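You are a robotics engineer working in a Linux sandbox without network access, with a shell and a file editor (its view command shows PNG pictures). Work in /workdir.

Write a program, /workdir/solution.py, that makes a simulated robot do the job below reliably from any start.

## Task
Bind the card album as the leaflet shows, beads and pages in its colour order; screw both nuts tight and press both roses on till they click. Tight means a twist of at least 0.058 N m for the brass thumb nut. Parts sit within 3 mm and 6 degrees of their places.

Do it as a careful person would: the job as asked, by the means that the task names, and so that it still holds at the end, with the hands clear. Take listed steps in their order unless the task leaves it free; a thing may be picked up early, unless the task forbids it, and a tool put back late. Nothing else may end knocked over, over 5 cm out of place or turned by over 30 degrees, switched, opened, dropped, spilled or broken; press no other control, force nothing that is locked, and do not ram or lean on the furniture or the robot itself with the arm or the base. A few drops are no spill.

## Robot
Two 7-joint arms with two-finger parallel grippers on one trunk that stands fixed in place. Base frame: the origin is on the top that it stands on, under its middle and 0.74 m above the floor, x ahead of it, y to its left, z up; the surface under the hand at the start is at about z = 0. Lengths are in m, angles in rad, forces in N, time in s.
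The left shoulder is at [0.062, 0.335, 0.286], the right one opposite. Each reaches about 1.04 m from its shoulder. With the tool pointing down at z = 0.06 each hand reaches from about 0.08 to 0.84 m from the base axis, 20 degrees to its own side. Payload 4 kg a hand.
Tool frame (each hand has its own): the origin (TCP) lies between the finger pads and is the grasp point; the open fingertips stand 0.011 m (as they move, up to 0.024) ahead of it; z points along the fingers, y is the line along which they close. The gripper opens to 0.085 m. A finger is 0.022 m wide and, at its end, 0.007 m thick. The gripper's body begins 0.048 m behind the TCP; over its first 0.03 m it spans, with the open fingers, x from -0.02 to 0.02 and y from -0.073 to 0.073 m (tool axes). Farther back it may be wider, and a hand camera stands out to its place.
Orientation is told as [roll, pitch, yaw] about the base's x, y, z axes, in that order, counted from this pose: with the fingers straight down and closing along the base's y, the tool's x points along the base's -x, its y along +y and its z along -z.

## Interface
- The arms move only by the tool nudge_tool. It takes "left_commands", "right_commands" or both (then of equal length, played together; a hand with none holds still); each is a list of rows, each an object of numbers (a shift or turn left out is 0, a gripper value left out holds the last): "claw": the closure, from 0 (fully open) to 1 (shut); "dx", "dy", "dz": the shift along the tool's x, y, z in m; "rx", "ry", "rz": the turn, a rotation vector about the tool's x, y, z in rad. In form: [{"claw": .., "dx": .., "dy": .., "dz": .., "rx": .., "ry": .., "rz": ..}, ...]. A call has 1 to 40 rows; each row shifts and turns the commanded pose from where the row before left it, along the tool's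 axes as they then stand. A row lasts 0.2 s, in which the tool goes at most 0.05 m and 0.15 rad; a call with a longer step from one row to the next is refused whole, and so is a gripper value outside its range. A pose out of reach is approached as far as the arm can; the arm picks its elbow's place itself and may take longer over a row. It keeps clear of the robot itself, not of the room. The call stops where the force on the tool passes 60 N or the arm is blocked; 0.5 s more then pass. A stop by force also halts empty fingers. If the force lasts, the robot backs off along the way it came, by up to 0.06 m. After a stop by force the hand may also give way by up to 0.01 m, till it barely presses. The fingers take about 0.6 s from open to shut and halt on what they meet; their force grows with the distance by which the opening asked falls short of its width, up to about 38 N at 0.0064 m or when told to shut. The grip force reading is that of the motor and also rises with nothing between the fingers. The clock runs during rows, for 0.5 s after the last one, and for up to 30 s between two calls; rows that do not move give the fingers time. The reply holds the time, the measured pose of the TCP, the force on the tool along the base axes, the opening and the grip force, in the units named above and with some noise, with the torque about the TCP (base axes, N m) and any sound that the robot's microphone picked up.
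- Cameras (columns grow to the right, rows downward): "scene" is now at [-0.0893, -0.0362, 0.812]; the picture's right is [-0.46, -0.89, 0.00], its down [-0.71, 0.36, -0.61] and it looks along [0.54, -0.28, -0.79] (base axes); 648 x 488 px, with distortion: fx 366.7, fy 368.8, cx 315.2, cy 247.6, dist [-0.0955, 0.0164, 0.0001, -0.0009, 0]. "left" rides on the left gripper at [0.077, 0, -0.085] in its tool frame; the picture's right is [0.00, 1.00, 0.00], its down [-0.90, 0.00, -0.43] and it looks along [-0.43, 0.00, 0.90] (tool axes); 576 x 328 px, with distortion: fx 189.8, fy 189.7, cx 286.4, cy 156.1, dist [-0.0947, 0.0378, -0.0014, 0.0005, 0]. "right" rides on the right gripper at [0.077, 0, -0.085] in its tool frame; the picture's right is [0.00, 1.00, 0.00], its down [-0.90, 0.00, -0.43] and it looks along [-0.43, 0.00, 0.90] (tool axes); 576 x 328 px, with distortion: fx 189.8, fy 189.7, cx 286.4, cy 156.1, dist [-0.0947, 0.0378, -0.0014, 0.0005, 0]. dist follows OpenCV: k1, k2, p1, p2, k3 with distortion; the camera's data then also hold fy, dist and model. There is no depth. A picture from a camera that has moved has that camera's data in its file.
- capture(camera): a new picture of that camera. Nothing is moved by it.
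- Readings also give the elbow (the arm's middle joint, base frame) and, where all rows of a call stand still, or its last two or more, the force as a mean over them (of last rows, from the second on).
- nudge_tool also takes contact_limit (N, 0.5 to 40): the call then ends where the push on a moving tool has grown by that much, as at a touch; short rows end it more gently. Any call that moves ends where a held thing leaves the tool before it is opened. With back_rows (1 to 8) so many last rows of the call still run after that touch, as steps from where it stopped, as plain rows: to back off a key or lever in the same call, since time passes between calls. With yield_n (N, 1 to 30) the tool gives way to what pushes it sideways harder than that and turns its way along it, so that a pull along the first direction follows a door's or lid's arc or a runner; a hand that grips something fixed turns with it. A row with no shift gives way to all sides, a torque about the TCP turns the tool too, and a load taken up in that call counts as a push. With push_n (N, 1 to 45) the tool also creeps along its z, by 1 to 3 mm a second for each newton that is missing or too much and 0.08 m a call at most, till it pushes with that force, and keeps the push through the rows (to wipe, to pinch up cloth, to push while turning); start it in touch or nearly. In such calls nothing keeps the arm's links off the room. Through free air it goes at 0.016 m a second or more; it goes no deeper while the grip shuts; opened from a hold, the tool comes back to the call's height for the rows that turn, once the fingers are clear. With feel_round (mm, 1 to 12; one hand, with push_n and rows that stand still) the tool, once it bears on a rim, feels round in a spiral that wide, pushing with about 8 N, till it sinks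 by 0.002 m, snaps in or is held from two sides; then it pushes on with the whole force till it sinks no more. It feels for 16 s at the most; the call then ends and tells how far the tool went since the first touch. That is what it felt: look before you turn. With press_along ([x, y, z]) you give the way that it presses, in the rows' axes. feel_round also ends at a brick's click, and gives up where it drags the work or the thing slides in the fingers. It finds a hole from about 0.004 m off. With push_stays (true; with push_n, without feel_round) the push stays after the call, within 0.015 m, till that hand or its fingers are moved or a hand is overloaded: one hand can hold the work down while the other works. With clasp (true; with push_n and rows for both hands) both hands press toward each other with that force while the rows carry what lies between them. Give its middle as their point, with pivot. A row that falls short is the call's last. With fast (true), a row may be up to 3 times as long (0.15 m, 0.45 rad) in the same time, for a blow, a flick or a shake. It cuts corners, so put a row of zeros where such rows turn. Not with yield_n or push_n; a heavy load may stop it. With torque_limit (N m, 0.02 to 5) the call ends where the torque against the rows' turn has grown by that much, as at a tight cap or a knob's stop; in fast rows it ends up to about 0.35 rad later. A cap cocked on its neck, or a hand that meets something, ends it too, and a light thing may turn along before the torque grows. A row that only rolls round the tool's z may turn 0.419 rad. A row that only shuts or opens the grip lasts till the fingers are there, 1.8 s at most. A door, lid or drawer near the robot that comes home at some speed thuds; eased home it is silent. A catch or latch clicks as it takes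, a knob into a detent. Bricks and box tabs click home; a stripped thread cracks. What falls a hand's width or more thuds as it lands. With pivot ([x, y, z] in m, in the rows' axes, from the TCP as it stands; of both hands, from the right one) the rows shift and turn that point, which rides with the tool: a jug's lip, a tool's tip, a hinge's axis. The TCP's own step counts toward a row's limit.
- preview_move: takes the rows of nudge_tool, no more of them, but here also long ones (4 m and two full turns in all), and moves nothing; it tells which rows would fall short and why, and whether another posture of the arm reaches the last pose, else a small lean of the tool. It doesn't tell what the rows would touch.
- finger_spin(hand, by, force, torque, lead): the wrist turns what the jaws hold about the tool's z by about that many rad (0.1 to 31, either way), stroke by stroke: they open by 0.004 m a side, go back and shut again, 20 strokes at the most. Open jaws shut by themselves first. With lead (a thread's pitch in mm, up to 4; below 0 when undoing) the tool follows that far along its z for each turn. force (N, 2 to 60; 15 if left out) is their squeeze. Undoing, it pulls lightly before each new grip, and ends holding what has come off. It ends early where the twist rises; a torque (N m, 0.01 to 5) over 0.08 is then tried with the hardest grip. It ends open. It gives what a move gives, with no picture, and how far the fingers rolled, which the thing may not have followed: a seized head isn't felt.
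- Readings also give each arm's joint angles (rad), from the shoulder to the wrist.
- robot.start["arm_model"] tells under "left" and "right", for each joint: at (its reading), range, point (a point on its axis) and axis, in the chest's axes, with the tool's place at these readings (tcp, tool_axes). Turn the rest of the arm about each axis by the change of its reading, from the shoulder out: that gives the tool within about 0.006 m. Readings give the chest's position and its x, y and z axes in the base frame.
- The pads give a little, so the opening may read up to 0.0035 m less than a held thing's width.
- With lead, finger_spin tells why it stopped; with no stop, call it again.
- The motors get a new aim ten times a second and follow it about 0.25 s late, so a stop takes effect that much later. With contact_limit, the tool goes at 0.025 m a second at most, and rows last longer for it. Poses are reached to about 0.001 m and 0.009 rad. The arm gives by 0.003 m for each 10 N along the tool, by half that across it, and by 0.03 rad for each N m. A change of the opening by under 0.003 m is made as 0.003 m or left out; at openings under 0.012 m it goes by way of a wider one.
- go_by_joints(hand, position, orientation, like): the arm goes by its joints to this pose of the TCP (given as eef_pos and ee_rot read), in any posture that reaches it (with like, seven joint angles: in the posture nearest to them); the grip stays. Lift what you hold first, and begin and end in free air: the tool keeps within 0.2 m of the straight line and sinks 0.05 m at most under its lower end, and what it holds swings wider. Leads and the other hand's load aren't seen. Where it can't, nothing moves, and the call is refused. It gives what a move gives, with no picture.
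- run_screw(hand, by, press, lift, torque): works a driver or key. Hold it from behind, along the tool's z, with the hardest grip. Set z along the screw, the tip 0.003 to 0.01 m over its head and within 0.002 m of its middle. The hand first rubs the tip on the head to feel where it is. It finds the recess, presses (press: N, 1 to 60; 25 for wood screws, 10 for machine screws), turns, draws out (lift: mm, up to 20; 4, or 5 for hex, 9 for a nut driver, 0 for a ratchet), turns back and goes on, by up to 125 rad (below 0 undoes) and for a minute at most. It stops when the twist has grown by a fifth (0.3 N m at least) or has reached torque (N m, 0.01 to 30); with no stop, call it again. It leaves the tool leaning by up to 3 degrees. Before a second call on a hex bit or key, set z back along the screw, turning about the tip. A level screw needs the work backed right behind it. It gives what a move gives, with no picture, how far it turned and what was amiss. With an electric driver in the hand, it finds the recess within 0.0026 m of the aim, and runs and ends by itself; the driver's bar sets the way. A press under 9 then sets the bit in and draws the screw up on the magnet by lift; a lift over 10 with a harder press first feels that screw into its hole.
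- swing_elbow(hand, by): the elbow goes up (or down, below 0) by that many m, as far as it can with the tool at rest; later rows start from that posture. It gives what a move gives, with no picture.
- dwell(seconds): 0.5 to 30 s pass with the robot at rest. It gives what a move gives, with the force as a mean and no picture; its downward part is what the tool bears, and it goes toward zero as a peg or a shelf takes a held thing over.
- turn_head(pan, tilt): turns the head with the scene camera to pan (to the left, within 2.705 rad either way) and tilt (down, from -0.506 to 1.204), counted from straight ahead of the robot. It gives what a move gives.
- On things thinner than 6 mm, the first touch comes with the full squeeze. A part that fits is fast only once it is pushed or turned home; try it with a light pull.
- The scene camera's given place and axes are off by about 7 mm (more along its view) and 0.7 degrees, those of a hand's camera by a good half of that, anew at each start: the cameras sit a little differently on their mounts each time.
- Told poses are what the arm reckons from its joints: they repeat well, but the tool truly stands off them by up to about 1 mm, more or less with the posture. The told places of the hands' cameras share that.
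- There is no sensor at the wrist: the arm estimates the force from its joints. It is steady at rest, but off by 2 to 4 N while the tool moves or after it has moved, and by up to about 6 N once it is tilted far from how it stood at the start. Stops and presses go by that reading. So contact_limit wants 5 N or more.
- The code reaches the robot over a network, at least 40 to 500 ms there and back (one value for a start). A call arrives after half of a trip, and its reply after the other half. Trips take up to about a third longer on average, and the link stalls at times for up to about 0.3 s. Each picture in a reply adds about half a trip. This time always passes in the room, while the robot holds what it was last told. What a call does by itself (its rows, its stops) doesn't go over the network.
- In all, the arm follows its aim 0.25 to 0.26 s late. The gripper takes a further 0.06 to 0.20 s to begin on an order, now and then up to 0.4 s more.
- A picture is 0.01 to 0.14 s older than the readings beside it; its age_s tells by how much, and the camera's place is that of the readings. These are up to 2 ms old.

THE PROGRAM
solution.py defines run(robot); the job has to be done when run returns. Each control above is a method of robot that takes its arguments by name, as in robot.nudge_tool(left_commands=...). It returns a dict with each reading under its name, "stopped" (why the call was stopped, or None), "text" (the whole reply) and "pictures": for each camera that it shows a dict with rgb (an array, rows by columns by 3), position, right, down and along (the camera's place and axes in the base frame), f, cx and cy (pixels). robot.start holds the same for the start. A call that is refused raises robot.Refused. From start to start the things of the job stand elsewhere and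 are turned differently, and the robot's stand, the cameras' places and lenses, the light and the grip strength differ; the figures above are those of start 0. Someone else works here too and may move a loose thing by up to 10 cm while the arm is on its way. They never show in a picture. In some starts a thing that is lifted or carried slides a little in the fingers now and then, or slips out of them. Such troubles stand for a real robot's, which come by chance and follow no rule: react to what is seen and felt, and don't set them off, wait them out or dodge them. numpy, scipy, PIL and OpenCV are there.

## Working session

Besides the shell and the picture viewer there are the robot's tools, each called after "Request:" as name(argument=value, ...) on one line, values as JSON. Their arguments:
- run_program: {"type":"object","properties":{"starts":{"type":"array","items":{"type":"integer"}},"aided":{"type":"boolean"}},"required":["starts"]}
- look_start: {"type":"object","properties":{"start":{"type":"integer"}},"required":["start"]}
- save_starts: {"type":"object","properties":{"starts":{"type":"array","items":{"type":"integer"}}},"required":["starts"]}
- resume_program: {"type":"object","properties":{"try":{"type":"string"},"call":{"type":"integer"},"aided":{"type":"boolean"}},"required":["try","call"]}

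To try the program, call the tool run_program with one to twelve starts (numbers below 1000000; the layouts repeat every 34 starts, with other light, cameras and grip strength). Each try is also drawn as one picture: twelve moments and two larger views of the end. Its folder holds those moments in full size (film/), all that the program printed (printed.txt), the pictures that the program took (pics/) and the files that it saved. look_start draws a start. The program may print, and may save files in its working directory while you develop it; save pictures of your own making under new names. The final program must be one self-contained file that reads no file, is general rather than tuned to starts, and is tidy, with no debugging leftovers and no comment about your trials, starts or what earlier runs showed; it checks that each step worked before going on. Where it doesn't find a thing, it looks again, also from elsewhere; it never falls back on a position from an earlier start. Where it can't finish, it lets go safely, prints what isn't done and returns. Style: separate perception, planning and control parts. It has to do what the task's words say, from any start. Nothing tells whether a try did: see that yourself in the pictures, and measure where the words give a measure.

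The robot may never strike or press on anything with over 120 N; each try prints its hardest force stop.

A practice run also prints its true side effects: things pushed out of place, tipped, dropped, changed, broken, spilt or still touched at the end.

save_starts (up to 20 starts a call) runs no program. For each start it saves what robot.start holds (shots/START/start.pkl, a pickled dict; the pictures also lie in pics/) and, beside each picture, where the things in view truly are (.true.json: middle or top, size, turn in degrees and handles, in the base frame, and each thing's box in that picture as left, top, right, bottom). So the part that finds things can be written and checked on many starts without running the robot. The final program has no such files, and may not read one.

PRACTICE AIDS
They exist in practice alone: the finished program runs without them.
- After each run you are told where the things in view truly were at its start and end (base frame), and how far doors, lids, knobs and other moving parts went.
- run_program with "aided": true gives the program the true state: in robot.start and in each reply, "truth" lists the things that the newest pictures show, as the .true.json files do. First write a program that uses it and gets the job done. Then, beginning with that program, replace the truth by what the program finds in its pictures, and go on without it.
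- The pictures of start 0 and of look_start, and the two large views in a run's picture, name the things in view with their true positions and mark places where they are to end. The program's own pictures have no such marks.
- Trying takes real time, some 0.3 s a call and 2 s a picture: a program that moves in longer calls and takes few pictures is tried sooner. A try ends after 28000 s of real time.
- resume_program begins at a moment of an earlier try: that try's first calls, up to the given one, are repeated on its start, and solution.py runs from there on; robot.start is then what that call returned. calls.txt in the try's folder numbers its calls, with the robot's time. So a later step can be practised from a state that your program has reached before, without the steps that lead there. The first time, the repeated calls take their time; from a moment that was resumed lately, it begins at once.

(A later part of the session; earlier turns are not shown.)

Request:
run_program(starts=[430,422,439,441,440,438,423,411,412,433,428,420])

```text
start 430: the program ran to its end; ended at 1846 s after 693 calls; force stops 0; side effects: none; picture: runs/020_start430/film.png
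truly, at the start (base frame, m): album back cover middle [0.525, -0.145, 0.044], turned 66.0 degrees; spacer bead middle [0.681, -0.049, 0.011], turned -131.0 degrees; spacer bead middle [0.741, -0.327, 0.011], turned -149.0 degrees; album page middle [0.888, -0.118, 0.012], turned 115.0 degrees; spacer bead middle [0.678, -0.16, 0.011], turned -1.0 degrees; spacer bead middle [0.318, -0.23, 0.011], turned -151.0 degrees; album page middle [0.205, -0.281, 0.012], turned 14.0 degrees; spacer bead middle [0.449, -0.037, 0.011], turned -175.0 degrees; spacer bead middle [0.743, -0.229, 0.011], turned -6.0 degrees; album page middle [0.289, -0.11, 0.012], turned 0.0 degrees; spacer bead middle [0.396, -0.376, 0.011], turned -146.0 degrees; spacer bead middle [0.668, -0.37, 0.011], turned -68.0 degrees; album page middle [0.836, -0.278, 0.012], turned -3.0 degrees; spacer bead middle [0.595, -0.318, 0.011], turned 23.0 degrees; spacer bead middle [0.677, -0.199, 0.011], turned -18.0 degrees; album front cover middle [0.511, -0.334, 0.013], turned 90.0 degrees
truly, at the end (base frame, m): album back cover middle [0.517, -0.147, 0.044], turned 64.0 degrees; spacer bead middle [0.527, -0.208, 0.066], turned -151.0 degrees; spacer bead middle [0.463, -0.175, 0.066], turned -155.0 degrees; album page middle [0.518, -0.147, 0.027], turned 64.0 degrees; spacer bead middle [0.527, -0.207, 0.028], turned -16.0 degrees; spacer bead middle [0.463, -0.176, 0.028], turned -158.0 degrees; album page middle [0.517, -0.147, 0.04], turned 64.0 degrees; spacer bead middle [0.527, -0.207, 0.016], turned 179.0 degrees; spacer bead middle [0.463, -0.176, 0.041], turned -12.0 degrees; album page middle [0.517, -0.147, 0.052], turned 63.0 degrees; spacer bead middle [0.463, -0.175, 0.053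], turned -162.0 degrees; spacer bead middle [0.527, -0.207, 0.053], turned -88.0 degrees; album page middle [0.517, -0.147, 0.065], turned 64.0 degrees; spacer bead middle [0.527, -0.207, 0.041], turned 67.0 degrees; spacer bead middle [0.463, -0.175, 0.016], turned -25.0 degrees; album front cover middle [0.518, -0.147, 0.077], turned 63.0 degrees

start 422: the program ran to its end; ended at 644 s after 377 calls; force stops 0; side effects: album nut is still touched; picture: runs/020_start422/film.png
truly, at the start (base frame, m): album back cover middle [0.559, -0.15, 0.044], turned -1.0 degrees; spacer bead middle [0.636, -0.059, 0.011], turned 85.0 degrees; spacer bead middle [0.677, -0.305, 0.011], turned -114.0 degrees; album page middle [0.867, -0.077, 0.012], turned -4.0 degrees; spacer bead middle [0.465, -0.265, 0.011], turned -127.0 degrees; spacer bead middle [0.434, -0.33, 0.011], turned -77.0 degrees; album page middle [0.214, -0.321, 0.012], turned 142.0 degrees; spacer bead middle [0.408, -0.022, 0.011], turned 19.0 degrees; spacer bead middle [0.733, -0.285, 0.011], turned -153.0 degrees; album page middle [0.285, -0.109, 0.012], turned 0.0 degrees; spacer bead middle [0.725, -0.328, 0.011], turned -44.0 degrees; spacer bead middle [0.407, -0.251, 0.011], turned 132.0 degrees; album page middle [0.864, -0.293, 0.012], turned -64.0 degrees; spacer bead middle [0.463, -0.207, 0.011], turned 34.0 degrees; spacer bead middle [0.392, -0.356, 0.011], turned -54.0 degrees; album front cover middle [0.556, -0.309, 0.013], turned 0.0 degrees
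truly, at the end (base frame, m): album back cover middle [0.559, -0.15, 0.044], turned 0.0 degrees; spacer bead middle [0.509, -0.186, 0.016], turned 85.0 degrees; spacer bead middle [0.509, -0.115, 0.016], turned -110.0 degrees; album page middle [0.559, -0.15, 0.027], turned 0.0 degrees; spacer bead middle [0.509, -0.186, 0.028], turned -126.0 degrees; spacer bead middle [0.509, -0.186, 0.053], turned -77.0 degrees; album page middle [0.559, -0.15, 0.039], turned 0.0 degrees; spacer bead middle [0.508, -0.114, 0.041], turned 24.0 degrees; spacer bead middle [0.509, -0.186, 0.065], turned -159.0 degrees; album page middle [0.559, -0.15, 0.052], turned 0.0 degrees; spacer bead middle [0.509, -0.114, 0.053], turned -44.0 degrees; spacer bead middle [0.509, -0.114, 0.028], turned 132.0 degrees; album page middle [0.559, -0.15, 0.064], turned 0.0 degrees; spacer bead middle [0.509, -0.186, 0.041], turned 35.0 degrees; spacer bead middle [0.509, -0.114, 0.065], turned -54.0 degrees; album front cover middle [0.559, -0.149, 0.077], turned 1.0 degrees
refused"])
Refused: the controller broke the call off; the robot may have moved

start 439: the program ran to its end; ended at 1596 s after 718 calls; force stops 0; side effects: none; picture: runs/020_start439/film.png
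truly, at the start (base frame, m): album back cover middle [0.485, -0.166, 0.044], turned 89.0 degrees; spacer bead middle [0.431, -0.011, 0.008], turned 173.0 degrees; spacer bead middle [0.782, -0.361, 0.011], turned -42.0 degrees; album page middle [0.798, -0.055, 0.012], turned -164.0 degrees; spacer bead middle [0.629, -0.377, 0.011], turned 80.0 degrees; spacer bead middle [0.191, -0.373, 0.011], turned 32.0 degrees; album page middle [0.196, -0.281, 0.012], turned -2.0 degrees; spacer bead middle [0.329, -0.132, 0.011], turned 128.0 degrees; spacer bead middle [0.742, -0.337, 0.011], turned 143.0 degrees; album page middle [0.194, -0.121, 0.012], turned 2.0 degrees; spacer bead middle [0.37, -0.25, 0.011], turned 12.0 degrees; spacer bead middle [0.303, -0.266, 0.011], turned 82.0 degrees; album page middle [0.779, -0.24, 0.012], turned -95.0 degrees; spacer bead middle [0.573, -0.254, 0.011], turned 67.0 degrees; spacer bead middle [0.289, -0.181, 0.011], turned -24.0 degrees; album front cover middle [0.472, -0.313, 0.013], turned 2.0 degrees
truly, at the end (base frame, m): album back cover middle [0.482, -0.171, 0.044], turned 84.0 degrees; spacer bead middle [0.441, -0.217, 0.066], turned -4.0 degrees; spacer bead middle [0.513, -0.224, 0.066], turned -16.0 degrees; album page middle [0.482, -0.171, 0.027], turned 84.0 degrees; spacer bead middle [0.513, -0.224, 0.053], turned 74.0 degrees; album page middle [0.482, -0.171, 0.04], turned 84.0 degrees; spacer bead middle [0.441, -0.217, 0.016], turned 123.0 degrees; spacer bead middle [0.441, -0.217, 0.041], turned 136.0 degrees; album page middle [0.483, -0.171, 0.052], turned 84.0 degrees; spacer bead middle [0.513, -0.225, 0.028], turned 6.0 degrees; album page middle [0.483, -0.171, 0.065], turned 84.0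 degrees; spacer bead middle [0.513, -0.224, 0.016], turned 61.0 degrees; album front cover middle [0.482, -0.171, 0.077], turned 84.0 degrees; brass thumb nut middle [0.513, -0.224, 0.081], turned 139.0 degrees; brass thumb nut middle [0.441, -0.217, 0.081], turned -136.0 degrees; snap-on rose middle [0.517, -0.178, 0.081], turned -30.0 degrees

start 441: the program ran to its end; ended at 704 s after 398 calls; force stops 0; side effects: album nut is still touched; picture: runs/020_start441/film.png
truly, at the start (base frame, m): album back cover middle [0.562, -0.151, 0.044], turned -1.0 degrees; spacer bead middle [0.688, -0.019, 0.009], turned 31.0 degrees; spacer bead middle [0.76, -0.383, 0.011], turned 167.0 degrees; album page middle [0.909, -0.106, 0.012], turned -166.0 degrees; spacer bead middle [0.654, -0.188, 0.011], turned 82.0 degrees; spacer bead middle [0.332, -0.277, 0.011], turned -50.0 degrees; album page middle [0.232, -0.275, 0.012], turned 84.0 degrees; spacer bead middle [0.379, -0.021, 0.011], turned 18.0 degrees; spacer bead middle [0.688, -0.291, 0.011], turned 35.0 degrees; album page middle [0.288, -0.11, 0.012], turned 0.0 degrees; spacer bead middle [0.687, -0.255, 0.011], turned -5.0 degrees; spacer bead middle [0.464, -0.174, 0.011], turned -140.0 degrees; album page middle [0.835, -0.281, 0.012], turned -3.0 degrees; spacer bead middle [0.312, -0.375, 0.011], turned 51.0 degrees; spacer bead middle [0.459, -0.243, 0.011], turned 127.0 degrees; album front cover middle [0.559, -0.311, 0.013], turned 0.0 degrees
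truly, at the end (base frame, m): album back cover middle [0.562, -0.149, 0.044], turned -3.0 degrees; spacer bead middle [0.514, -0.111, 0.016], turned 41.0 degrees; spacer bead middle [0.51, -0.182, 0.065], turned 154.0 degrees; album page middle [0.563, -0.149, 0.027], turned -3.0 degrees; spacer bead middle [0.511, -0.183, 0.028], turned 79.0 degrees; spacer bead middle [0.514, -0.11, 0.053], turned -54.0 degrees; album page middle [0.563, -0.148, 0.039], turned -3.0 degrees; spacer bead middle [0.514, -0.111, 0.041], turned 18.0 degrees; spacer bead middle [0.511, -0.182, 0.016], turned 82.0 degrees; album page middle [0.562, -0.149, 0.052], turned -3.0 degrees; spacer bead middle [0.511, -0.182, 0.053], turned -8.0 degrees; spacer bead middle [0.514, -0.111, 0.028], turned -143.0 degrees; album page middle [0.562, -0.149, 0.064], turned -3.0 degrees; spacer bead middle [0.514, -0.11, 0.065], turned 39.0 degrees; spacer bead middle [0.51, -0.182, 0.041], turned 113.0 degrees; album front cover middle [0.563, -0.149, 0.077], turned -3.0 degrees
refused"])
Refused: the controller broke the call off; the robot may have moved

start 440: the program ran to its end; ended at 707 s after 400 calls; force stops 0; side effects: album nut is still touched; picture: runs/020_start440/film.png
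truly, at the start (base frame, m): album back cover middle [0.56, -0.15, 0.044], turned 0.0 degrees; spacer bead middle [0.473, -0.059, 0.011], turned -37.0 degrees; spacer bead middle [0.673, -0.198, 0.011], turned -161.0 degrees; album page middle [0.871, -0.125, 0.012], turned 60.0 degrees; spacer bead middle [0.747, -0.356, 0.011], turned 49.0 degrees; spacer bead middle [0.443, -0.336, 0.011], turned 112.0 degrees; album page middle [0.265, -0.299, 0.012], turned 127.0 degrees; spacer bead middle [0.527, -0.047, 0.011], turned 28.0 degrees; spacer bead middle [0.729, -0.216, 0.011], turned 45.0 degrees; album page middle [0.285, -0.115, 0.012], turned 1.0 degrees; spacer bead middle [0.399, -0.171, 0.011], turned -80.0 degrees; spacer bead middle [0.676, -0.347, 0.011], turned -86.0 degrees; album page middle [0.904, -0.298, 0.012], turned 96.0 degrees; spacer bead middle [0.457, -0.272, 0.011], turned 106.0 degrees; spacer bead middle [0.44, -0.22, 0.011], turned 0.0 degrees; album front cover middle [0.56, -0.31, 0.013], turned 1.0 degrees
truly, at the end (base frame, m): album back cover middle [0.56, -0.15, 0.044], turned 0.0 degrees; spacer bead middle [0.51, -0.187, 0.041], turned -36.0 degrees; spacer bead middle [0.51, -0.115, 0.016], turned -160.0 degrees; album page middle [0.56, -0.15, 0.027], turned 0.0 degrees; spacer bead middle [0.51, -0.115, 0.053], turned 49.0 degrees; spacer bead middle [0.51, -0.115, 0.028], turned 112.0 degrees; album page middle [0.561, -0.15, 0.039], turned 0.0 degrees; spacer bead middle [0.511, -0.187, 0.016], turned 24.0 degrees; spacer bead middle [0.511, -0.114, 0.065], turned 79.0 degrees; album page middle [0.56, -0.15, 0.052], turned 1.0 degrees; spacer bead middle [0.51, -0.187, 0.028], turned -80.0 degrees; spacer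 bead middle [0.511, -0.186, 0.053], turned -85.0 degrees; album page middle [0.56, -0.15, 0.064], turned 1.0 degrees; spacer bead middle [0.511, -0.186, 0.065], turned 109.0 degrees; spacer bead middle [0.51, -0.114, 0.041], turned 0.0 degrees; album front cover middle [0.561, -0.151, 0.077], turned 0.0 degrees
refused"])
Refused: the controller broke the call off; the robot may have moved

start 438: the program ran to its end; ended at 1360 s after 626 calls; force stops 0; side effects: none; picture: runs/020_start438/film.png
truly, at the start (base frame, m): album back cover middle [0.56, -0.15, 0.044], turned 0.0 degrees; spacer bead middle [0.486, -0.053, 0.011], turned -7.0 degrees; spacer bead middle [0.71, -0.254, 0.011], turned -159.0 degrees; album page middle [0.835, -0.115, 0.012], turned 2.0 degrees; spacer bead middle [0.446, -0.292, 0.011], turned 83.0 degrees; spacer bead middle [0.651, -0.194, 0.011], turned 126.0 degrees; album page middle [0.285, -0.275, 0.012], turned -3.0 degrees; spacer bead middle [0.39, -0.1, 0.011], turned 0.0 degrees; spacer bead middle [0.72, -0.181, 0.011], turned 17.0 degrees; album page middle [0.285, -0.115, 0.012], turned 1.0 degrees; spacer bead middle [0.473, -0.362, 0.011], turned 33.0 degrees; spacer bead middle [0.422, -0.352, 0.011], turned 95.0 degrees; album page middle [0.904, -0.278, 0.012], turned 70.0 degrees; spacer bead middle [0.39, -0.16, 0.011], turned 0.0 degrees; spacer bead middle [0.376, -0.385, 0.009], turned 107.0 degrees; album front cover middle [0.583, -0.319, 0.013], turned 162.0 degrees
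truly, at the end (base frame, m): album back cover middle [0.558, -0.148, 0.044], turned -2.0 degrees; spacer bead middle [0.507, -0.182, 0.016], turned -10.0 degrees; spacer bead middle [0.507, -0.183, 0.066], turned -159.0 degrees; album page middle [0.558, -0.148, 0.027], turned -2.0 degrees; spacer bead middle [0.509, -0.111, 0.028], turned 80.0 degrees; spacer bead middle [0.507, -0.182, 0.028], turned 124.0 degrees; album page middle [0.558, -0.147, 0.04], turned -2.0 degrees; spacer bead middle [0.509, -0.111, 0.041], turned -2.0 degrees; spacer bead middle [0.509, -0.111, 0.016], turned 18.0 degrees; album page middle [0.558, -0.148, 0.052], turned -2.0 degrees; spacer bead middle [0.507, -0.183, 0.053], turned 32.0 degrees; spacer bead middle [0.509, -0.111, 0.053], turned 92.0 degrees; album page middle [0.558, -0.148, 0.065], turned -2.0 degrees; spacer bead middle [0.507, -0.183, 0.041], turned -2.0 degrees; spacer bead middle [0.509, -0.111, 0.066], turned 120.0 degrees; album front cover middle [0.558, -0.148, 0.077], turned -2.0 degrees

start 423: the program ran to its end; ended at 766 s after 420 calls; force stops 0; side effects: album nut is still touched; picture: runs/020_start423/film.png
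truly, at the start (base frame, m): album back cover middle [0.56, -0.15, 0.044], turned 0.0 degrees; spacer bead middle [0.378, -0.146, 0.011], turned -121.0 degrees; spacer bead middle [0.716, -0.246, 0.011], turned -111.0 degrees; album page middle [0.888, -0.081, 0.012], turned -71.0 degrees; spacer bead middle [0.339, -0.367, 0.011], turned -145.0 degrees; album page middle [0.229, -0.295, 0.012], turned 146.0 degrees; spacer bead middle [0.704, -0.1, 0.011], turned -58.0 degrees; spacer bead middle [0.792, -0.364, 0.011], turned -82.0 degrees; album page middle [0.285, -0.115, 0.012], turned 1.0 degrees; spacer bead middle [0.427, -0.181, 0.011], turned 121.0 degrees; spacer bead middle [0.661, -0.31, 0.011], turned -178.0 degrees; album page middle [0.835, -0.275, 0.012], turned -2.0 degrees; spacer bead middle [0.42, -0.275, 0.011], turned -100.0 degrees; spacer bead middle [0.469, -0.264, 0.011], turned -101.0 degrees; album front cover middle [0.56, -0.31, 0.013], turned 1.0 degrees; brass thumb nut middle [0.601, -0.05, 0.013], turned -14.0 degrees
truly, at the end (base frame, m): album back cover middle [0.56, -0.148, 0.044], turned 1.0 degrees; spacer bead middle [0.511, -0.185, 0.041], turned -119.0 degrees; spacer bead middle [0.51, -0.113, 0.041], turned -110.0 degrees; album page middle [0.561, -0.148, 0.027], turned 1.0 degrees; spacer bead middle [0.51, -0.113, 0.053], turned -167.0 degrees; album page middle [0.561, -0.148, 0.039], turned 1.0 degrees; spacer bead middle [0.51, -0.113, 0.016], turned -57.0 degrees; spacer bead middle [0.51, -0.113, 0.065], turned -81.0 degrees; album page middle [0.56, -0.148, 0.052], turned 1.0 degrees; spacer bead middle [0.511, -0.185, 0.028], turned 122.0 degrees; spacer bead middle [0.51, -0.113, 0.028], turned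 -177.0 degrees; album page middle [0.561, -0.148, 0.064], turned 1.0 degrees; spacer bead middle [0.511, -0.185, 0.065], turned -100.0 degrees; spacer bead middle [0.512, -0.185, 0.016], turned -102.0 degrees; album front cover middle [0.56, -0.148, 0.077], turned 1.0 degrees; brass thumb nut middle [0.511, -0.185, 0.084], turned 157.0 degrees
refused"])
Refused: the controller broke the call off; the robot may have moved

start 411: the program ran to its end; ended at 644 s after 372 calls; force stops 0; side effects: album nut is still touched; picture: runs/020_start411/film.png
truly, at the start (base frame, m): album back cover middle [0.61, -0.15, 0.044], turned 0.0 degrees; spacer bead middle [0.442, -0.088, 0.011], turned -51.0 degrees; spacer bead middle [0.725, -0.165, 0.011], turned -159.0 degrees; album page middle [0.853, -0.122, 0.012], turned -85.0 degrees; spacer bead middle [0.747, -0.297, 0.011], turned -12.0 degrees; spacer bead middle [0.367, -0.372, 0.011], turned -42.0 degrees; album page middle [0.261, -0.277, 0.012], turned 75.0 degrees; spacer bead middle [0.521, -0.056, 0.011], turned -103.0 degrees; spacer bead middle [0.716, -0.212, 0.011], turned -176.0 degrees; album page middle [0.335, -0.115, 0.012], turned 1.0 degrees; spacer bead middle [0.472, -0.201, 0.011], turned 170.0 degrees; spacer bead middle [0.48, -0.33, 0.011], turned 98.0 degrees; album page middle [0.879, -0.302, 0.012], turned 64.0 degrees; spacer bead middle [0.493, -0.248, 0.011], turned -7.0 degrees; spacer bead middle [0.432, -0.331, 0.011], turned 129.0 degrees; album front cover middle [0.615, -0.333, 0.013], turned -163.0 degrees
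truly, at the end (base frame, m): album back cover middle [0.608, -0.15, 0.044], turned 1.0 degrees; spacer bead middle [0.559, -0.187, 0.065], turned -50.0 degrees; spacer bead middle [0.559, -0.187, 0.016], turned -158.0 degrees; album page middle [0.609, -0.15, 0.027], turned 1.0 degrees; spacer bead middle [0.558, -0.115, 0.028], turned -11.0 degrees; spacer bead middle [0.558, -0.115, 0.053], turned -41.0 degrees; album page middle [0.609, -0.15, 0.039], turned 1.0 degrees; spacer bead middle [0.559, -0.187, 0.041], turned -105.0 degrees; spacer bead middle [0.558, -0.115, 0.016], turned -175.0 degrees; album page middle [0.609, -0.15, 0.052], turned 1.0 degrees; spacer bead middle [0.559, -0.187, 0.028], turned 170.0 degrees; spacer bead middle [0.559, -0.187, 0.053], turned 99.0 degrees; album page middle [0.609, -0.149, 0.064], turned 1.0 degrees; spacer bead middle [0.558, -0.115, 0.041], turned -3.0 degrees; spacer bead middle [0.558, -0.115, 0.065], turned 129.0 degrees; album front cover middle [0.608, -0.15, 0.077], turned 1.0 degrees
refused"])
Refused: the controller broke the call off; the robot may have moved

start 412: the program ran to its end; ended at 857 s after 467 calls; force stops 0; side effects: album nut is still touched; picture: runs/020_start412/film.png
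truly, at the start (base frame, m): album back cover middle [0.553, -0.147, 0.044], turned 1.0 degrees; spacer bead middle [0.372, -0.022, 0.011], turned 112.0 degrees; spacer bead middle [0.792, -0.379, 0.009], turned -48.0 degrees; album page middle [0.828, -0.108, 0.012], turned 3.0 degrees; spacer bead middle [0.395, -0.229, 0.011], turned -59.0 degrees; spacer bead middle [0.273, -0.374, 0.011], turned 65.0 degrees; album page middle [0.28, -0.276, 0.012], turned -2.0 degrees; spacer bead middle [0.464, -0.043, 0.011], turned 24.0 degrees; spacer bead middle [0.688, -0.311, 0.011], turned 114.0 degrees; album page middle [0.278, -0.116, 0.012], turned 2.0 degrees; spacer bead middle [0.454, -0.389, 0.008], turned -172.0 degrees; spacer bead middle [0.851, -0.016, 0.011], turned -96.0 degrees; album page middle [0.892, -0.279, 0.012], turned 175.0 degrees; spacer bead middle [0.412, -0.334, 0.011], turned 121.0 degrees; spacer bead middle [0.672, -0.218, 0.011], turned 52.0 degrees; album front cover middle [0.548, -0.336, 0.013], turned -99.0 degrees
truly, at the end (base frame, m): album back cover middle [0.553, -0.145, 0.044], turned -1.0 degrees; spacer bead middle [0.503, -0.18, 0.065], turned 111.0 degrees; spacer bead middle [0.504, -0.108, 0.065], turned 23.0 degrees; album page middle [0.554, -0.144, 0.027], turned 0.0 degrees; spacer bead middle [0.503, -0.18, 0.028], turned -61.0 degrees; album page middle [0.554, -0.145, 0.039], turned -1.0 degrees; spacer bead middle [0.503, -0.18, 0.016], turned 22.0 degrees; spacer bead middle [0.503, -0.18, 0.041], turned 113.0 degrees; album page middle [0.554, -0.145, 0.052], turned -1.0 degrees; spacer bead middle [0.504, -0.108, 0.053], turned -97.0 degrees; spacer bead middle [0.503, -0.18, 0.053], turned -96.0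 degrees; album page middle [0.553, -0.145, 0.064], turned -1.0 degrees; spacer bead middle [0.504, -0.108, 0.041], turned 70.0 degrees; spacer bead middle [0.504, -0.108, 0.016], turned 52.0 degrees; album front cover middle [0.554, -0.144, 0.077], turned -1.0 degrees; brass thumb nut middle [0.414, -0.058, 0.013], turned -167.0 degrees
refused"])
Refused: the controller broke the call off; the robot may have moved

start 433: the program ran to its end; ended at 659 s after 390 calls; force stops 0; side effects: album nut is still touched; picture: runs/020_start433/film.png
truly, at the start (base frame, m): album back cover middle [0.566, -0.149, 0.044], turned -1.0 degrees; spacer bead middle [0.401, -0.066, 0.011], turned -132.0 degrees; spacer bead middle [0.668, -0.301, 0.011], turned 32.0 degrees; album page middle [0.897, -0.08, 0.012], turned -30.0 degrees; spacer bead middle [0.677, -0.197, 0.011], turned 170.0 degrees; spacer bead middle [0.423, -0.198, 0.011], turned 133.0 degrees; album page middle [0.29, -0.271, 0.012], turned -4.0 degrees; spacer bead middle [0.317, -0.008, 0.008], turned 10.0 degrees; spacer bead middle [0.802, -0.377, 0.011], turned 29.0 degrees; album page middle [0.292, -0.111, 0.012], turned 0.0 degrees; spacer bead middle [0.469, -0.306, 0.011], turned 147.0 degrees; spacer bead middle [0.426, -0.348, 0.011], turned 152.0 degrees; album page middle [0.84, -0.276, 0.012], turned -3.0 degrees; spacer bead middle [0.387, -0.374, 0.011], turned 168.0 degrees; spacer bead middle [0.267, -0.004, 0.008], turned 3.0 degrees; album front cover middle [0.565, -0.309, 0.013], turned 0.0 degrees
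truly, at the end (base frame, m): album back cover middle [0.567, -0.148, 0.044], turned 0.0 degrees; spacer bead middle [0.517, -0.113, 0.016], turned -132.0 degrees; spacer bead middle [0.517, -0.185, 0.016], turned 31.0 degrees; album page middle [0.568, -0.148, 0.027], turned 0.0 degrees; spacer bead middle [0.517, -0.184, 0.028], turned 169.0 degrees; spacer bead middle [0.517, -0.112, 0.028], turned 133.0 degrees; album page middle [0.567, -0.148, 0.039], turned 0.0 degrees; spacer bead middle [0.517, -0.184, 0.065], turned 13.0 degrees; spacer bead middle [0.517, -0.185, 0.041], turned 22.0 degrees; album page middle [0.567, -0.148, 0.052], turned 0.0 degrees; spacer bead middle [0.517, -0.185, 0.053], turned 148.0 degrees; spacer bead middle [0.517, -0.113, 0.053], turned 157.0 degrees; album page middle [0.567, -0.148, 0.064], turned 0.0 degrees; spacer bead middle [0.518, -0.113, 0.041], turned 167.0 degrees; spacer bead middle [0.517, -0.112, 0.065], turned -2.0 degrees; album front cover middle [0.568, -0.148, 0.077], turned 0.0 degrees
refused"])
Refused: the controller broke the call off; the robot may have moved

start 428: the program ran to its end; ended at 852 s after 427 calls; force stops 0; side effects: album nut is still touched; picture: runs/020_start428/film.png
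truly, at the start (base frame, m): album back cover middle [0.56, -0.15, 0.044], turned 0.0 degrees; spacer bead middle [0.538, -0.048, 0.011], turned -138.0 degrees; spacer bead middle [0.785, -0.366, 0.011], turned -102.0 degrees; album page middle [0.883, -0.093, 0.012], turned -163.0 degrees; spacer bead middle [0.71, -0.244, 0.011], turned -173.0 degrees; spacer bead middle [0.446, -0.367, 0.011], turned 103.0 degrees; album page middle [0.241, -0.33, 0.012], turned 59.0 degrees; spacer bead middle [0.345, -0.025, 0.011], turned 159.0 degrees; spacer bead middle [0.47, -0.197, 0.011], turned -50.0 degrees; album page middle [0.285, -0.115, 0.012], turned 1.0 degrees; spacer bead middle [0.421, -0.209, 0.011], turned -13.0 degrees; spacer bead middle [0.663, -0.26, 0.011], turned 100.0 degrees; album page middle [0.903, -0.263, 0.012], turned -175.0 degrees; spacer bead middle [0.283, -0.204, 0.011], turned -24.0 degrees; spacer bead middle [0.356, -0.39, 0.008], turned 179.0 degrees; album front cover middle [0.56, -0.31, 0.013], turned 1.0 degrees
truly, at the end (base frame, m): album back cover middle [0.561, -0.148, 0.044], turned 0.0 degrees; spacer bead middle [0.511, -0.112, 0.016], turned -138.0 degrees; spacer bead middle [0.511, -0.183, 0.065], turned -104.0 degrees; album page middle [0.561, -0.148, 0.027], turned 0.0 degrees; spacer bead middle [0.511, -0.184, 0.053], turned -160.0 degrees; spacer bead middle [0.511, -0.111, 0.053], turned 121.0 degrees; album page middle [0.561, -0.147, 0.039], turned 0.0 degrees; spacer bead middle [0.511, -0.183, 0.041], turned 157.0 degrees; spacer bead middle [0.511, -0.184, 0.016], turned -50.0 degrees; album page middle [0.561, -0.147, 0.052], turned 0.0 degrees; spacer bead middle [0.511, -0.184, 0.028], turned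 -14.0 degrees; spacer bead middle [0.511, -0.112, 0.028], turned 100.0 degrees; album page middle [0.562, -0.147, 0.064], turned 0.0 degrees; spacer bead middle [0.511, -0.111, 0.041], turned -22.0 degrees; spacer bead middle [0.512, -0.112, 0.065], turned 104.0 degrees; album front cover middle [0.561, -0.148, 0.077], turned 0.0 degrees
refused"])
Refused: the controller broke the call off; the robot may have moved

start 420: the program ran to its end; ended at 663 s after 391 calls; force stops 0; side effects: album nut is still touched; picture: runs/020_start420/film.png
truly, at the start (base frame, m): album back cover middle [0.563, -0.152, 0.044], turned -1.0 degrees; spacer bead middle [0.624, -0.043, 0.011], turned 45.0 degrees; spacer bead middle [0.713, -0.365, 0.011], turned 161.0 degrees; album page middle [0.838, -0.085, 0.012], turned -166.0 degrees; spacer bead middle [0.778, -0.333, 0.011], turned 45.0 degrees; spacer bead middle [0.452, -0.376, 0.011], turned -6.0 degrees; album page middle [0.286, -0.272, 0.012], turned -4.0 degrees; spacer bead middle [0.691, -0.037, 0.011], turned -155.0 degrees; spacer bead middle [0.74, -0.237, 0.011], turned -28.0 degrees; album page middle [0.288, -0.112, 0.012], turned 0.0 degrees; spacer bead middle [0.403, -0.167, 0.011], turned 111.0 degrees; spacer bead middle [0.47, -0.256, 0.011], turned 5.0 degrees; album page middle [0.896, -0.289, 0.012], turned -136.0 degrees; spacer bead middle [0.268, -0.361, 0.011], turned -26.0 degrees; spacer bead middle [0.665, -0.26, 0.011], turned -101.0 degrees; album front cover middle [0.56, -0.312, 0.013], turned 0.0 degrees
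truly, at the end (base frame, m): album back cover middle [0.564, -0.151, 0.044], turned -1.0 degrees; spacer bead middle [0.514, -0.186, 0.016], turned 44.0 degrees; spacer bead middle [0.513, -0.187, 0.065], turned 161.0 degrees; album page middle [0.565, -0.152, 0.027], turned -1.0 degrees; spacer bead middle [0.515, -0.114, 0.053], turned 44.0 degrees; spacer bead middle [0.514, -0.186, 0.053], turned -7.0 degrees; album page middle [0.564, -0.152, 0.039], turned -1.0 degrees; spacer bead middle [0.514, -0.187, 0.041], turned -156.0 degrees; album page middle [0.564, -0.151, 0.052], turned -1.0 degrees; spacer bead middle [0.515, -0.115, 0.028], turned 112.0 degrees; spacer bead middle [0.513, -0.187, 0.028], turned 4.0 degrees; album page middle [0.564, -0.15, 0.064], turned 0.0 degrees; spacer bead middle [0.516, -0.115, 0.065], turned -17.0 degrees; spacer bead middle [0.515, -0.115, 0.016], turned -103.0 degrees; album front cover middle [0.565, -0.151, 0.077], turned -1.0 degrees; brass thumb nut middle [0.514, -0.186, 0.084], turned 175.0 degrees
refused"])
Refused: the controller broke the call off; the robot may have moved
```

```bash
cd /workdir; for d in runs/020_*; do echo == $d; grep -E '^c[0-9]' $d/notes.txt | grep -v Traceback | tail -3 | cut -c1-130; tail -2 $d/calls.txt | cut -c1-200; stat -c '%y' $d/notes.txt $d/calls.txt | cut -c1-19 | tr '\n' ' '; echo; done; tail -22 runs/020_start422/notes.txt; cat runs/020_start422/printed.txt
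```

```text
== runs/020_start411
c371 p93 t583   stop: nudge_tool stopped in row 3 (right hand): the force on the tool changed by as muc [0.5599, -0.1867, 0.1049] 
c371 p93 t583 nut touch -3.531
c371 p93 t583 end; cpu 37.745
370 581.4 s nudge_tool
371 582.9 s nudge_tool
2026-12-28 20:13:18 1970-01-01 00:00:00 
== runs/020_start412
c466 p119 t797   stop: nudge_tool stopped in row 3 (right hand): the force on the tool changed by as muc [0.504, -0.1818, 0.1047] 
c466 p119 t797 nut touch -3.796
c466 p119 t797 end; cpu 53.063
465 795.5 s nudge_tool
466 797.0 s nudge_tool
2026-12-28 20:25:13 1970-01-01 00:00:00 
== runs/020_start420
c389 p96 t609   stop: nudge_tool stopped in row 3 (right hand): the force on the tool changed by as muc [0.5142, -0.1853, 0.1087] 
c390 p96 t614 nut touch -2.952
c390 p96 t614 end; cpu 42.771
389 609.2 s nudge_tool
390 613.7 s nudge_tool
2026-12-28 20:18:05 1970-01-01 00:00:00 
== runs/020_start422
c376 p97 t583   stop: nudge_tool stopped in row 3 (right hand): the force on the tool changed by as muc [0.5098, -0.1851, 0.1048] 
c376 p97 t583 nut touch -3.373
c376 p97 t583 end; cpu 36.531
375 581.8 s nudge_tool
376 583.1 s nudge_tool
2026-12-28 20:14:23 1970-01-01 00:00:00 
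== runs/020_start423
c419 p112 t715   stop: nudge_tool stopped in row 3 (right hand): the force on the tool changed by as muc [0.5106, -0.1847, 0.1049]
c419 p112 t715 nut touch -3.486
c419 p112 t715 end; cpu 56.500
418 713.5 s nudge_tool
419 714.9 s nudge_tool
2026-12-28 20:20:13 1970-01-01 00:00:00 
== runs/020_start428
c426 p114 t791   stop: nudge_tool stopped in row 3 (right hand): the force on the tool changed by as muc [0.5105, -0.1833, 0.1049]
c426 p114 t791 nut touch -3.644
c426 p114 t791 end; cpu 58.966
425 789.2 s nudge_tool
426 791.0 s nudge_tool
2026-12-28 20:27:58 1970-01-01 00:00:00 
== runs/020_start430
c689 p154 t1840 GAUGE 0.050 0.040 0.060 -0.020 rise 0.020 released 0.080
c692 p155 t1844 album True [0. 0. 0.] 0.000 0.059
c693 p155 t1846 end; cpu 89.302
692 1844.0 s capture
693 1845.8 s nudge_tool
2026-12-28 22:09:55 1970-01-01 00:00:00 
== runs/020_start433
c389 p96 t598   stop: nudge_tool stopped in row 3 (right hand): the force on the tool changed by as muc [0.5173, -0.1835, 0.1044] 
c389 p96 t598 nut touch -3.785
c389 p96 t598 end; cpu 47.564
388 596.5 s nudge_tool
389 597.8 s nudge_tool
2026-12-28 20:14:10 1970-01-01 00:00:00 
== runs/020_start438
c622 p166 t1356 GAUGE 0.050 0.020 0.120 0.140 rise 0.100 released -0.020
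c625 p167 t1358 album True [0. 0. 0.] 0.000 0.037
c626 p167 t1360 end; cpu 88.574
625 1358.5 s capture
626 1360.0 s nudge_tool
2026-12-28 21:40:30 1970-01-01 00:00:00 
== runs/020_start439
c714 p169 t1592 GAUGE 0.050 0.130 0.170 0.120 rise 0.040 released 0.050
c717 p170 t1595 album True [0. 0. 0.] 0.000 0.043
c718 p170 t1596 end; cpu 94.447
717 1594.8 s capture
718 1596.3 s nudge_tool
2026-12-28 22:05:01 1970-01-01 00:00:00 
== runs/020_start440
c399 p104 t645   stop: nudge_tool stopped in row 3 (right hand): the force on the tool changed by as muc [0.5118, -0.1862, 0.1048]
c399 p104 t645 nut touch -3.636
c399 p104 t645 end; cpu 49.051
398 643.7 s nudge_tool
399 645.1 s nudge_tool
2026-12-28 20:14:55 1970-01-01 00:00:00 
== runs/020_start441
c397 p100 t654   stop: nudge_tool stopped in row 3 (right hand): the force on the tool changed by as muc [0.5136, -0.1827, 0.1054]
c397 p100 t654 nut touch -4.445
c397 p100 t654 end; cpu 42.121
396 652.9 s nudge_tool
397 654.4 s nudge_tool
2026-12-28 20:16:27 1970-01-01 00:00:00 
       ~~~~~~~~~~~^^^^^^^^^^^^^^^^^^^^^^
  File "solution.py", line 1818, in put_on
    if fit(seat, spin):
       ~~~^^^^^^^^^^^^
  File "solution.py", line 1769, in start_nut
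    hand.twist(17.0)
    ~~~~~~~~~~^^^^^^
  File "solution.py", line 1359, in twist
    stopped = self.call("finger_spin", hand=self.side, by=angle, force=15, torque=NUT_TORQUE, lead=NUT_PITCH)
  File "solution.py", line 1287, in call
    self.reading = getattr(self.robot, control)(**arguments)
                   ~~~~~~~~~~~~~~~~~~~~~~~~~~~~^^^^^^^^^^^^^
  File "solution.py", line 1896, in f
    r = getattr(s.r, name)(**k); _N[0] += 1; _T[0] = r.get('t', _T[0])
           ~~~~~~~~~~~~^^
Refused: the controller broke the call off; the robot may have moved

c376 p97 t583 end; cpu 36.531
refused"])
Refused: the controller broke the call off; the robot may have moved
```

```bash
cd /workdir && ls && wc -l src/* && cat src/i_hand.py
```

```text
ba.py
boards.pkl
build.py
cal.pkl
data.pkl
dev.py
e1.py
ed.py
exp1.py
exp10.py
exp2.py
exp3.py
exp4.py
exp5.py
exp6.py
exp7.py
exp8.py
exp9.py
feat.pkl
fitik.py
footer.py
geo.py
geomeas.py
kin.py
last.sh
lib0.py
lib1.py
lint.py
mkdata.py
mock.py
o.png
pics
replay.py
runs
shots
solution.py
src
start0
stats.py
t1.py
t10.py
t2.py
t3.py
t4.py
t5.py
t6.py
t9.py
v
  108 src/a_base.py
  153 src/b_shapes.py
  151 src/c_view.py
  190 src/d_boards.py
  196 src/e_parts.py
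  159 src/f_scene.py
   85 src/g_kinematics.py
  206 src/h_planner.py
  120 src/i_hand.py
  510 src/j_job.py
 1878 total


# ======================================================================================
# Control: one hand
# ======================================================================================

FULL_OPENING = 0.085
TOUCH = 6.0  # N
NUT_TORQUE = 0.08  # N m; 0.058 counts as tight
NUT_PITCH = 1.0  # mm


class Hand:
    """Moves a hand by rows, and keeps track of the pose that it was told to take."""

    def __init__(self, robot, side):
        self.robot, self.side, self.reading = robot, side, robot.start
        self.command = self.pose
        self.mount, self.gains = np.zeros(6), np.ones(3, np.float32)
        self.heard = ""

    def read(self, name):
        return np.array(self.reading[f"{self.side}_{name}"])

    @property
    def pose(self):
        return Pose(self.read("eef_pos"), Rotation.from_euler("xyz", self.read("ee_rot")).as_matrix() @ TOOL_DOWN)

    @property
    def joints(self):
        return self.read("joint angles")

    @property
    def opening(self):
        return float(self.read("gripper_width"))

    def call(self, control, aim=None, **arguments):
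        """Runs a control of the robot; returns why it stopped early, if it did."""
        self.reading = getattr(self.robot, control)(**arguments)
        self.heard += f" {self.reading.get('heard', '')}"
        pose = self.pose
        arrived = aim is not None and not self.reading["stopped"] and (
            np.linalg.norm(aim.p - pose.p) < 0.003 and np.linalg.norm(rotation_vector(aim.R.T @ pose.R)) < 0.02)
        self.command = aim.shifted(0.3 * (pose.p - aim.p)) if arrived else pose
        return self.reading["stopped"]

    def follow(self, poses, opening=None, rest=1, **options):
        """Goes through the poses, a row each, and then stands still for some rows."""
        poses = list(poses) + [poses[-1] if poses else self.command] * rest
        for first in range(0, len(poses), 40):
            batch, rows = poses[first:first + 40], []
            for before, after in zip([poses[first - 1] if first else self.command] + batch, batch):
                step = before.inverse() @ after
                rows.append(dict(zip(("dx", "dy", "dz", "rx", "ry", "rz"),
                                     np.r_[step.p, rotation_vector(step.R)].tolist())))
            if opening is not None:
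                rows[0]["claw"] = float(np.clip(1 - opening / FULL_OPENING, 0, 1))
            stopped = self.call("nudge_tool", batch[-1], **{f"{self.side}_commands": rows}, **options)
            if stopped:
                return stopped
        return None

    def take_posture(self, pose, joints):
        """Goes by the joints to this pose, in the posture nearest to these angles; returns whether it did."""
        orientation = Rotation.from_matrix(pose.R @ TOOL_DOWN).as_euler("xyz")
        try:
            return not self.call("go_by_joints", pose, hand=self.side, position=pose.p.tolist(),
                                 orientation=orientation.tolist(), like=joints.tolist())
        except self.robot.Refused:
            note("refused")
            return False

    def move(self, goal, step=ROW_SHIFT, **options):
        return self.follow(line(self.command, goal, step=step), **options)

    def rise(self, height, **options):
        """Goes straight up or down till the TCP is at this height."""
        return self.move(self.command.shifted(Z * (height - self.pose.p[2])), **options)

    def lower_gently(self, height, force=TOUCH):
        return self.rise(height, step=0.004, rest=0, contact_limit=force)

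    def press_down(self, height, force):
        """Goes down to this height, on through stops by force for as long as it gets further."""
        before = np.inf
        while height + 0.0025 < self.pose.p[2] < before - 0.0015:
            before = self.pose.p[2]
            self.lower_gently(height, force)
        return self.pose.p[2] < height + 0.0035

    def circle_down(self, start, end, radius=0.0008):
        """Goes down between these heights in small circles, so that a bore finds its way over a step."""
        centre, heights = self.command, np.arange(start, end, -0.0002)
        circling = [centre.at_height(height).shifted(radius * turn(Z * 1.1 * row) @ X)
                    for row, height in enumerate(heights)]
        return self.follow(circling + [centre.at_height(end)])

    def approach(self, goal, points=np.zeros((1, 3)), tolerance=0.0007):
        """Comes down to the goal, and again with a better aim if these tool points stand beside their places."""
        aim = goal
        self.move(aim)
        for _ in range(3):
            error = (goal(points) - self.pose(points)) * [1, 1, 0]
            if np.linalg.norm(error, axis=1).max() < tolerance:
                break
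            aim = aim.shifted(0.5 * error.mean(0))
            self.follow([aim.shifted(0.005 * Z), aim])

    def twist(self, angle):
        """Screws the nut between the jaws on by this angle at most; returns whether it has come tight."""
        stopped = self.call("finger_spin", hand=self.side, by=angle, force=15, torque=NUT_TORQUE, lead=NUT_PITCH)
        note("twist", angle, self.reading["fingers rolled"], self.reading["strokes"], stopped, self.heard.strip(), self.pose.p * 1e3)
        return "twist" in (stopped or "")

    def set_opening(self, opening):
        self.follow([], opening, rest=2)

    def look(self):
        picture = self.robot.capture(camera=self.side)["pictures"][self.side]
        return View(picture, self.pose, self.opening, self.mount, self.gains)
```

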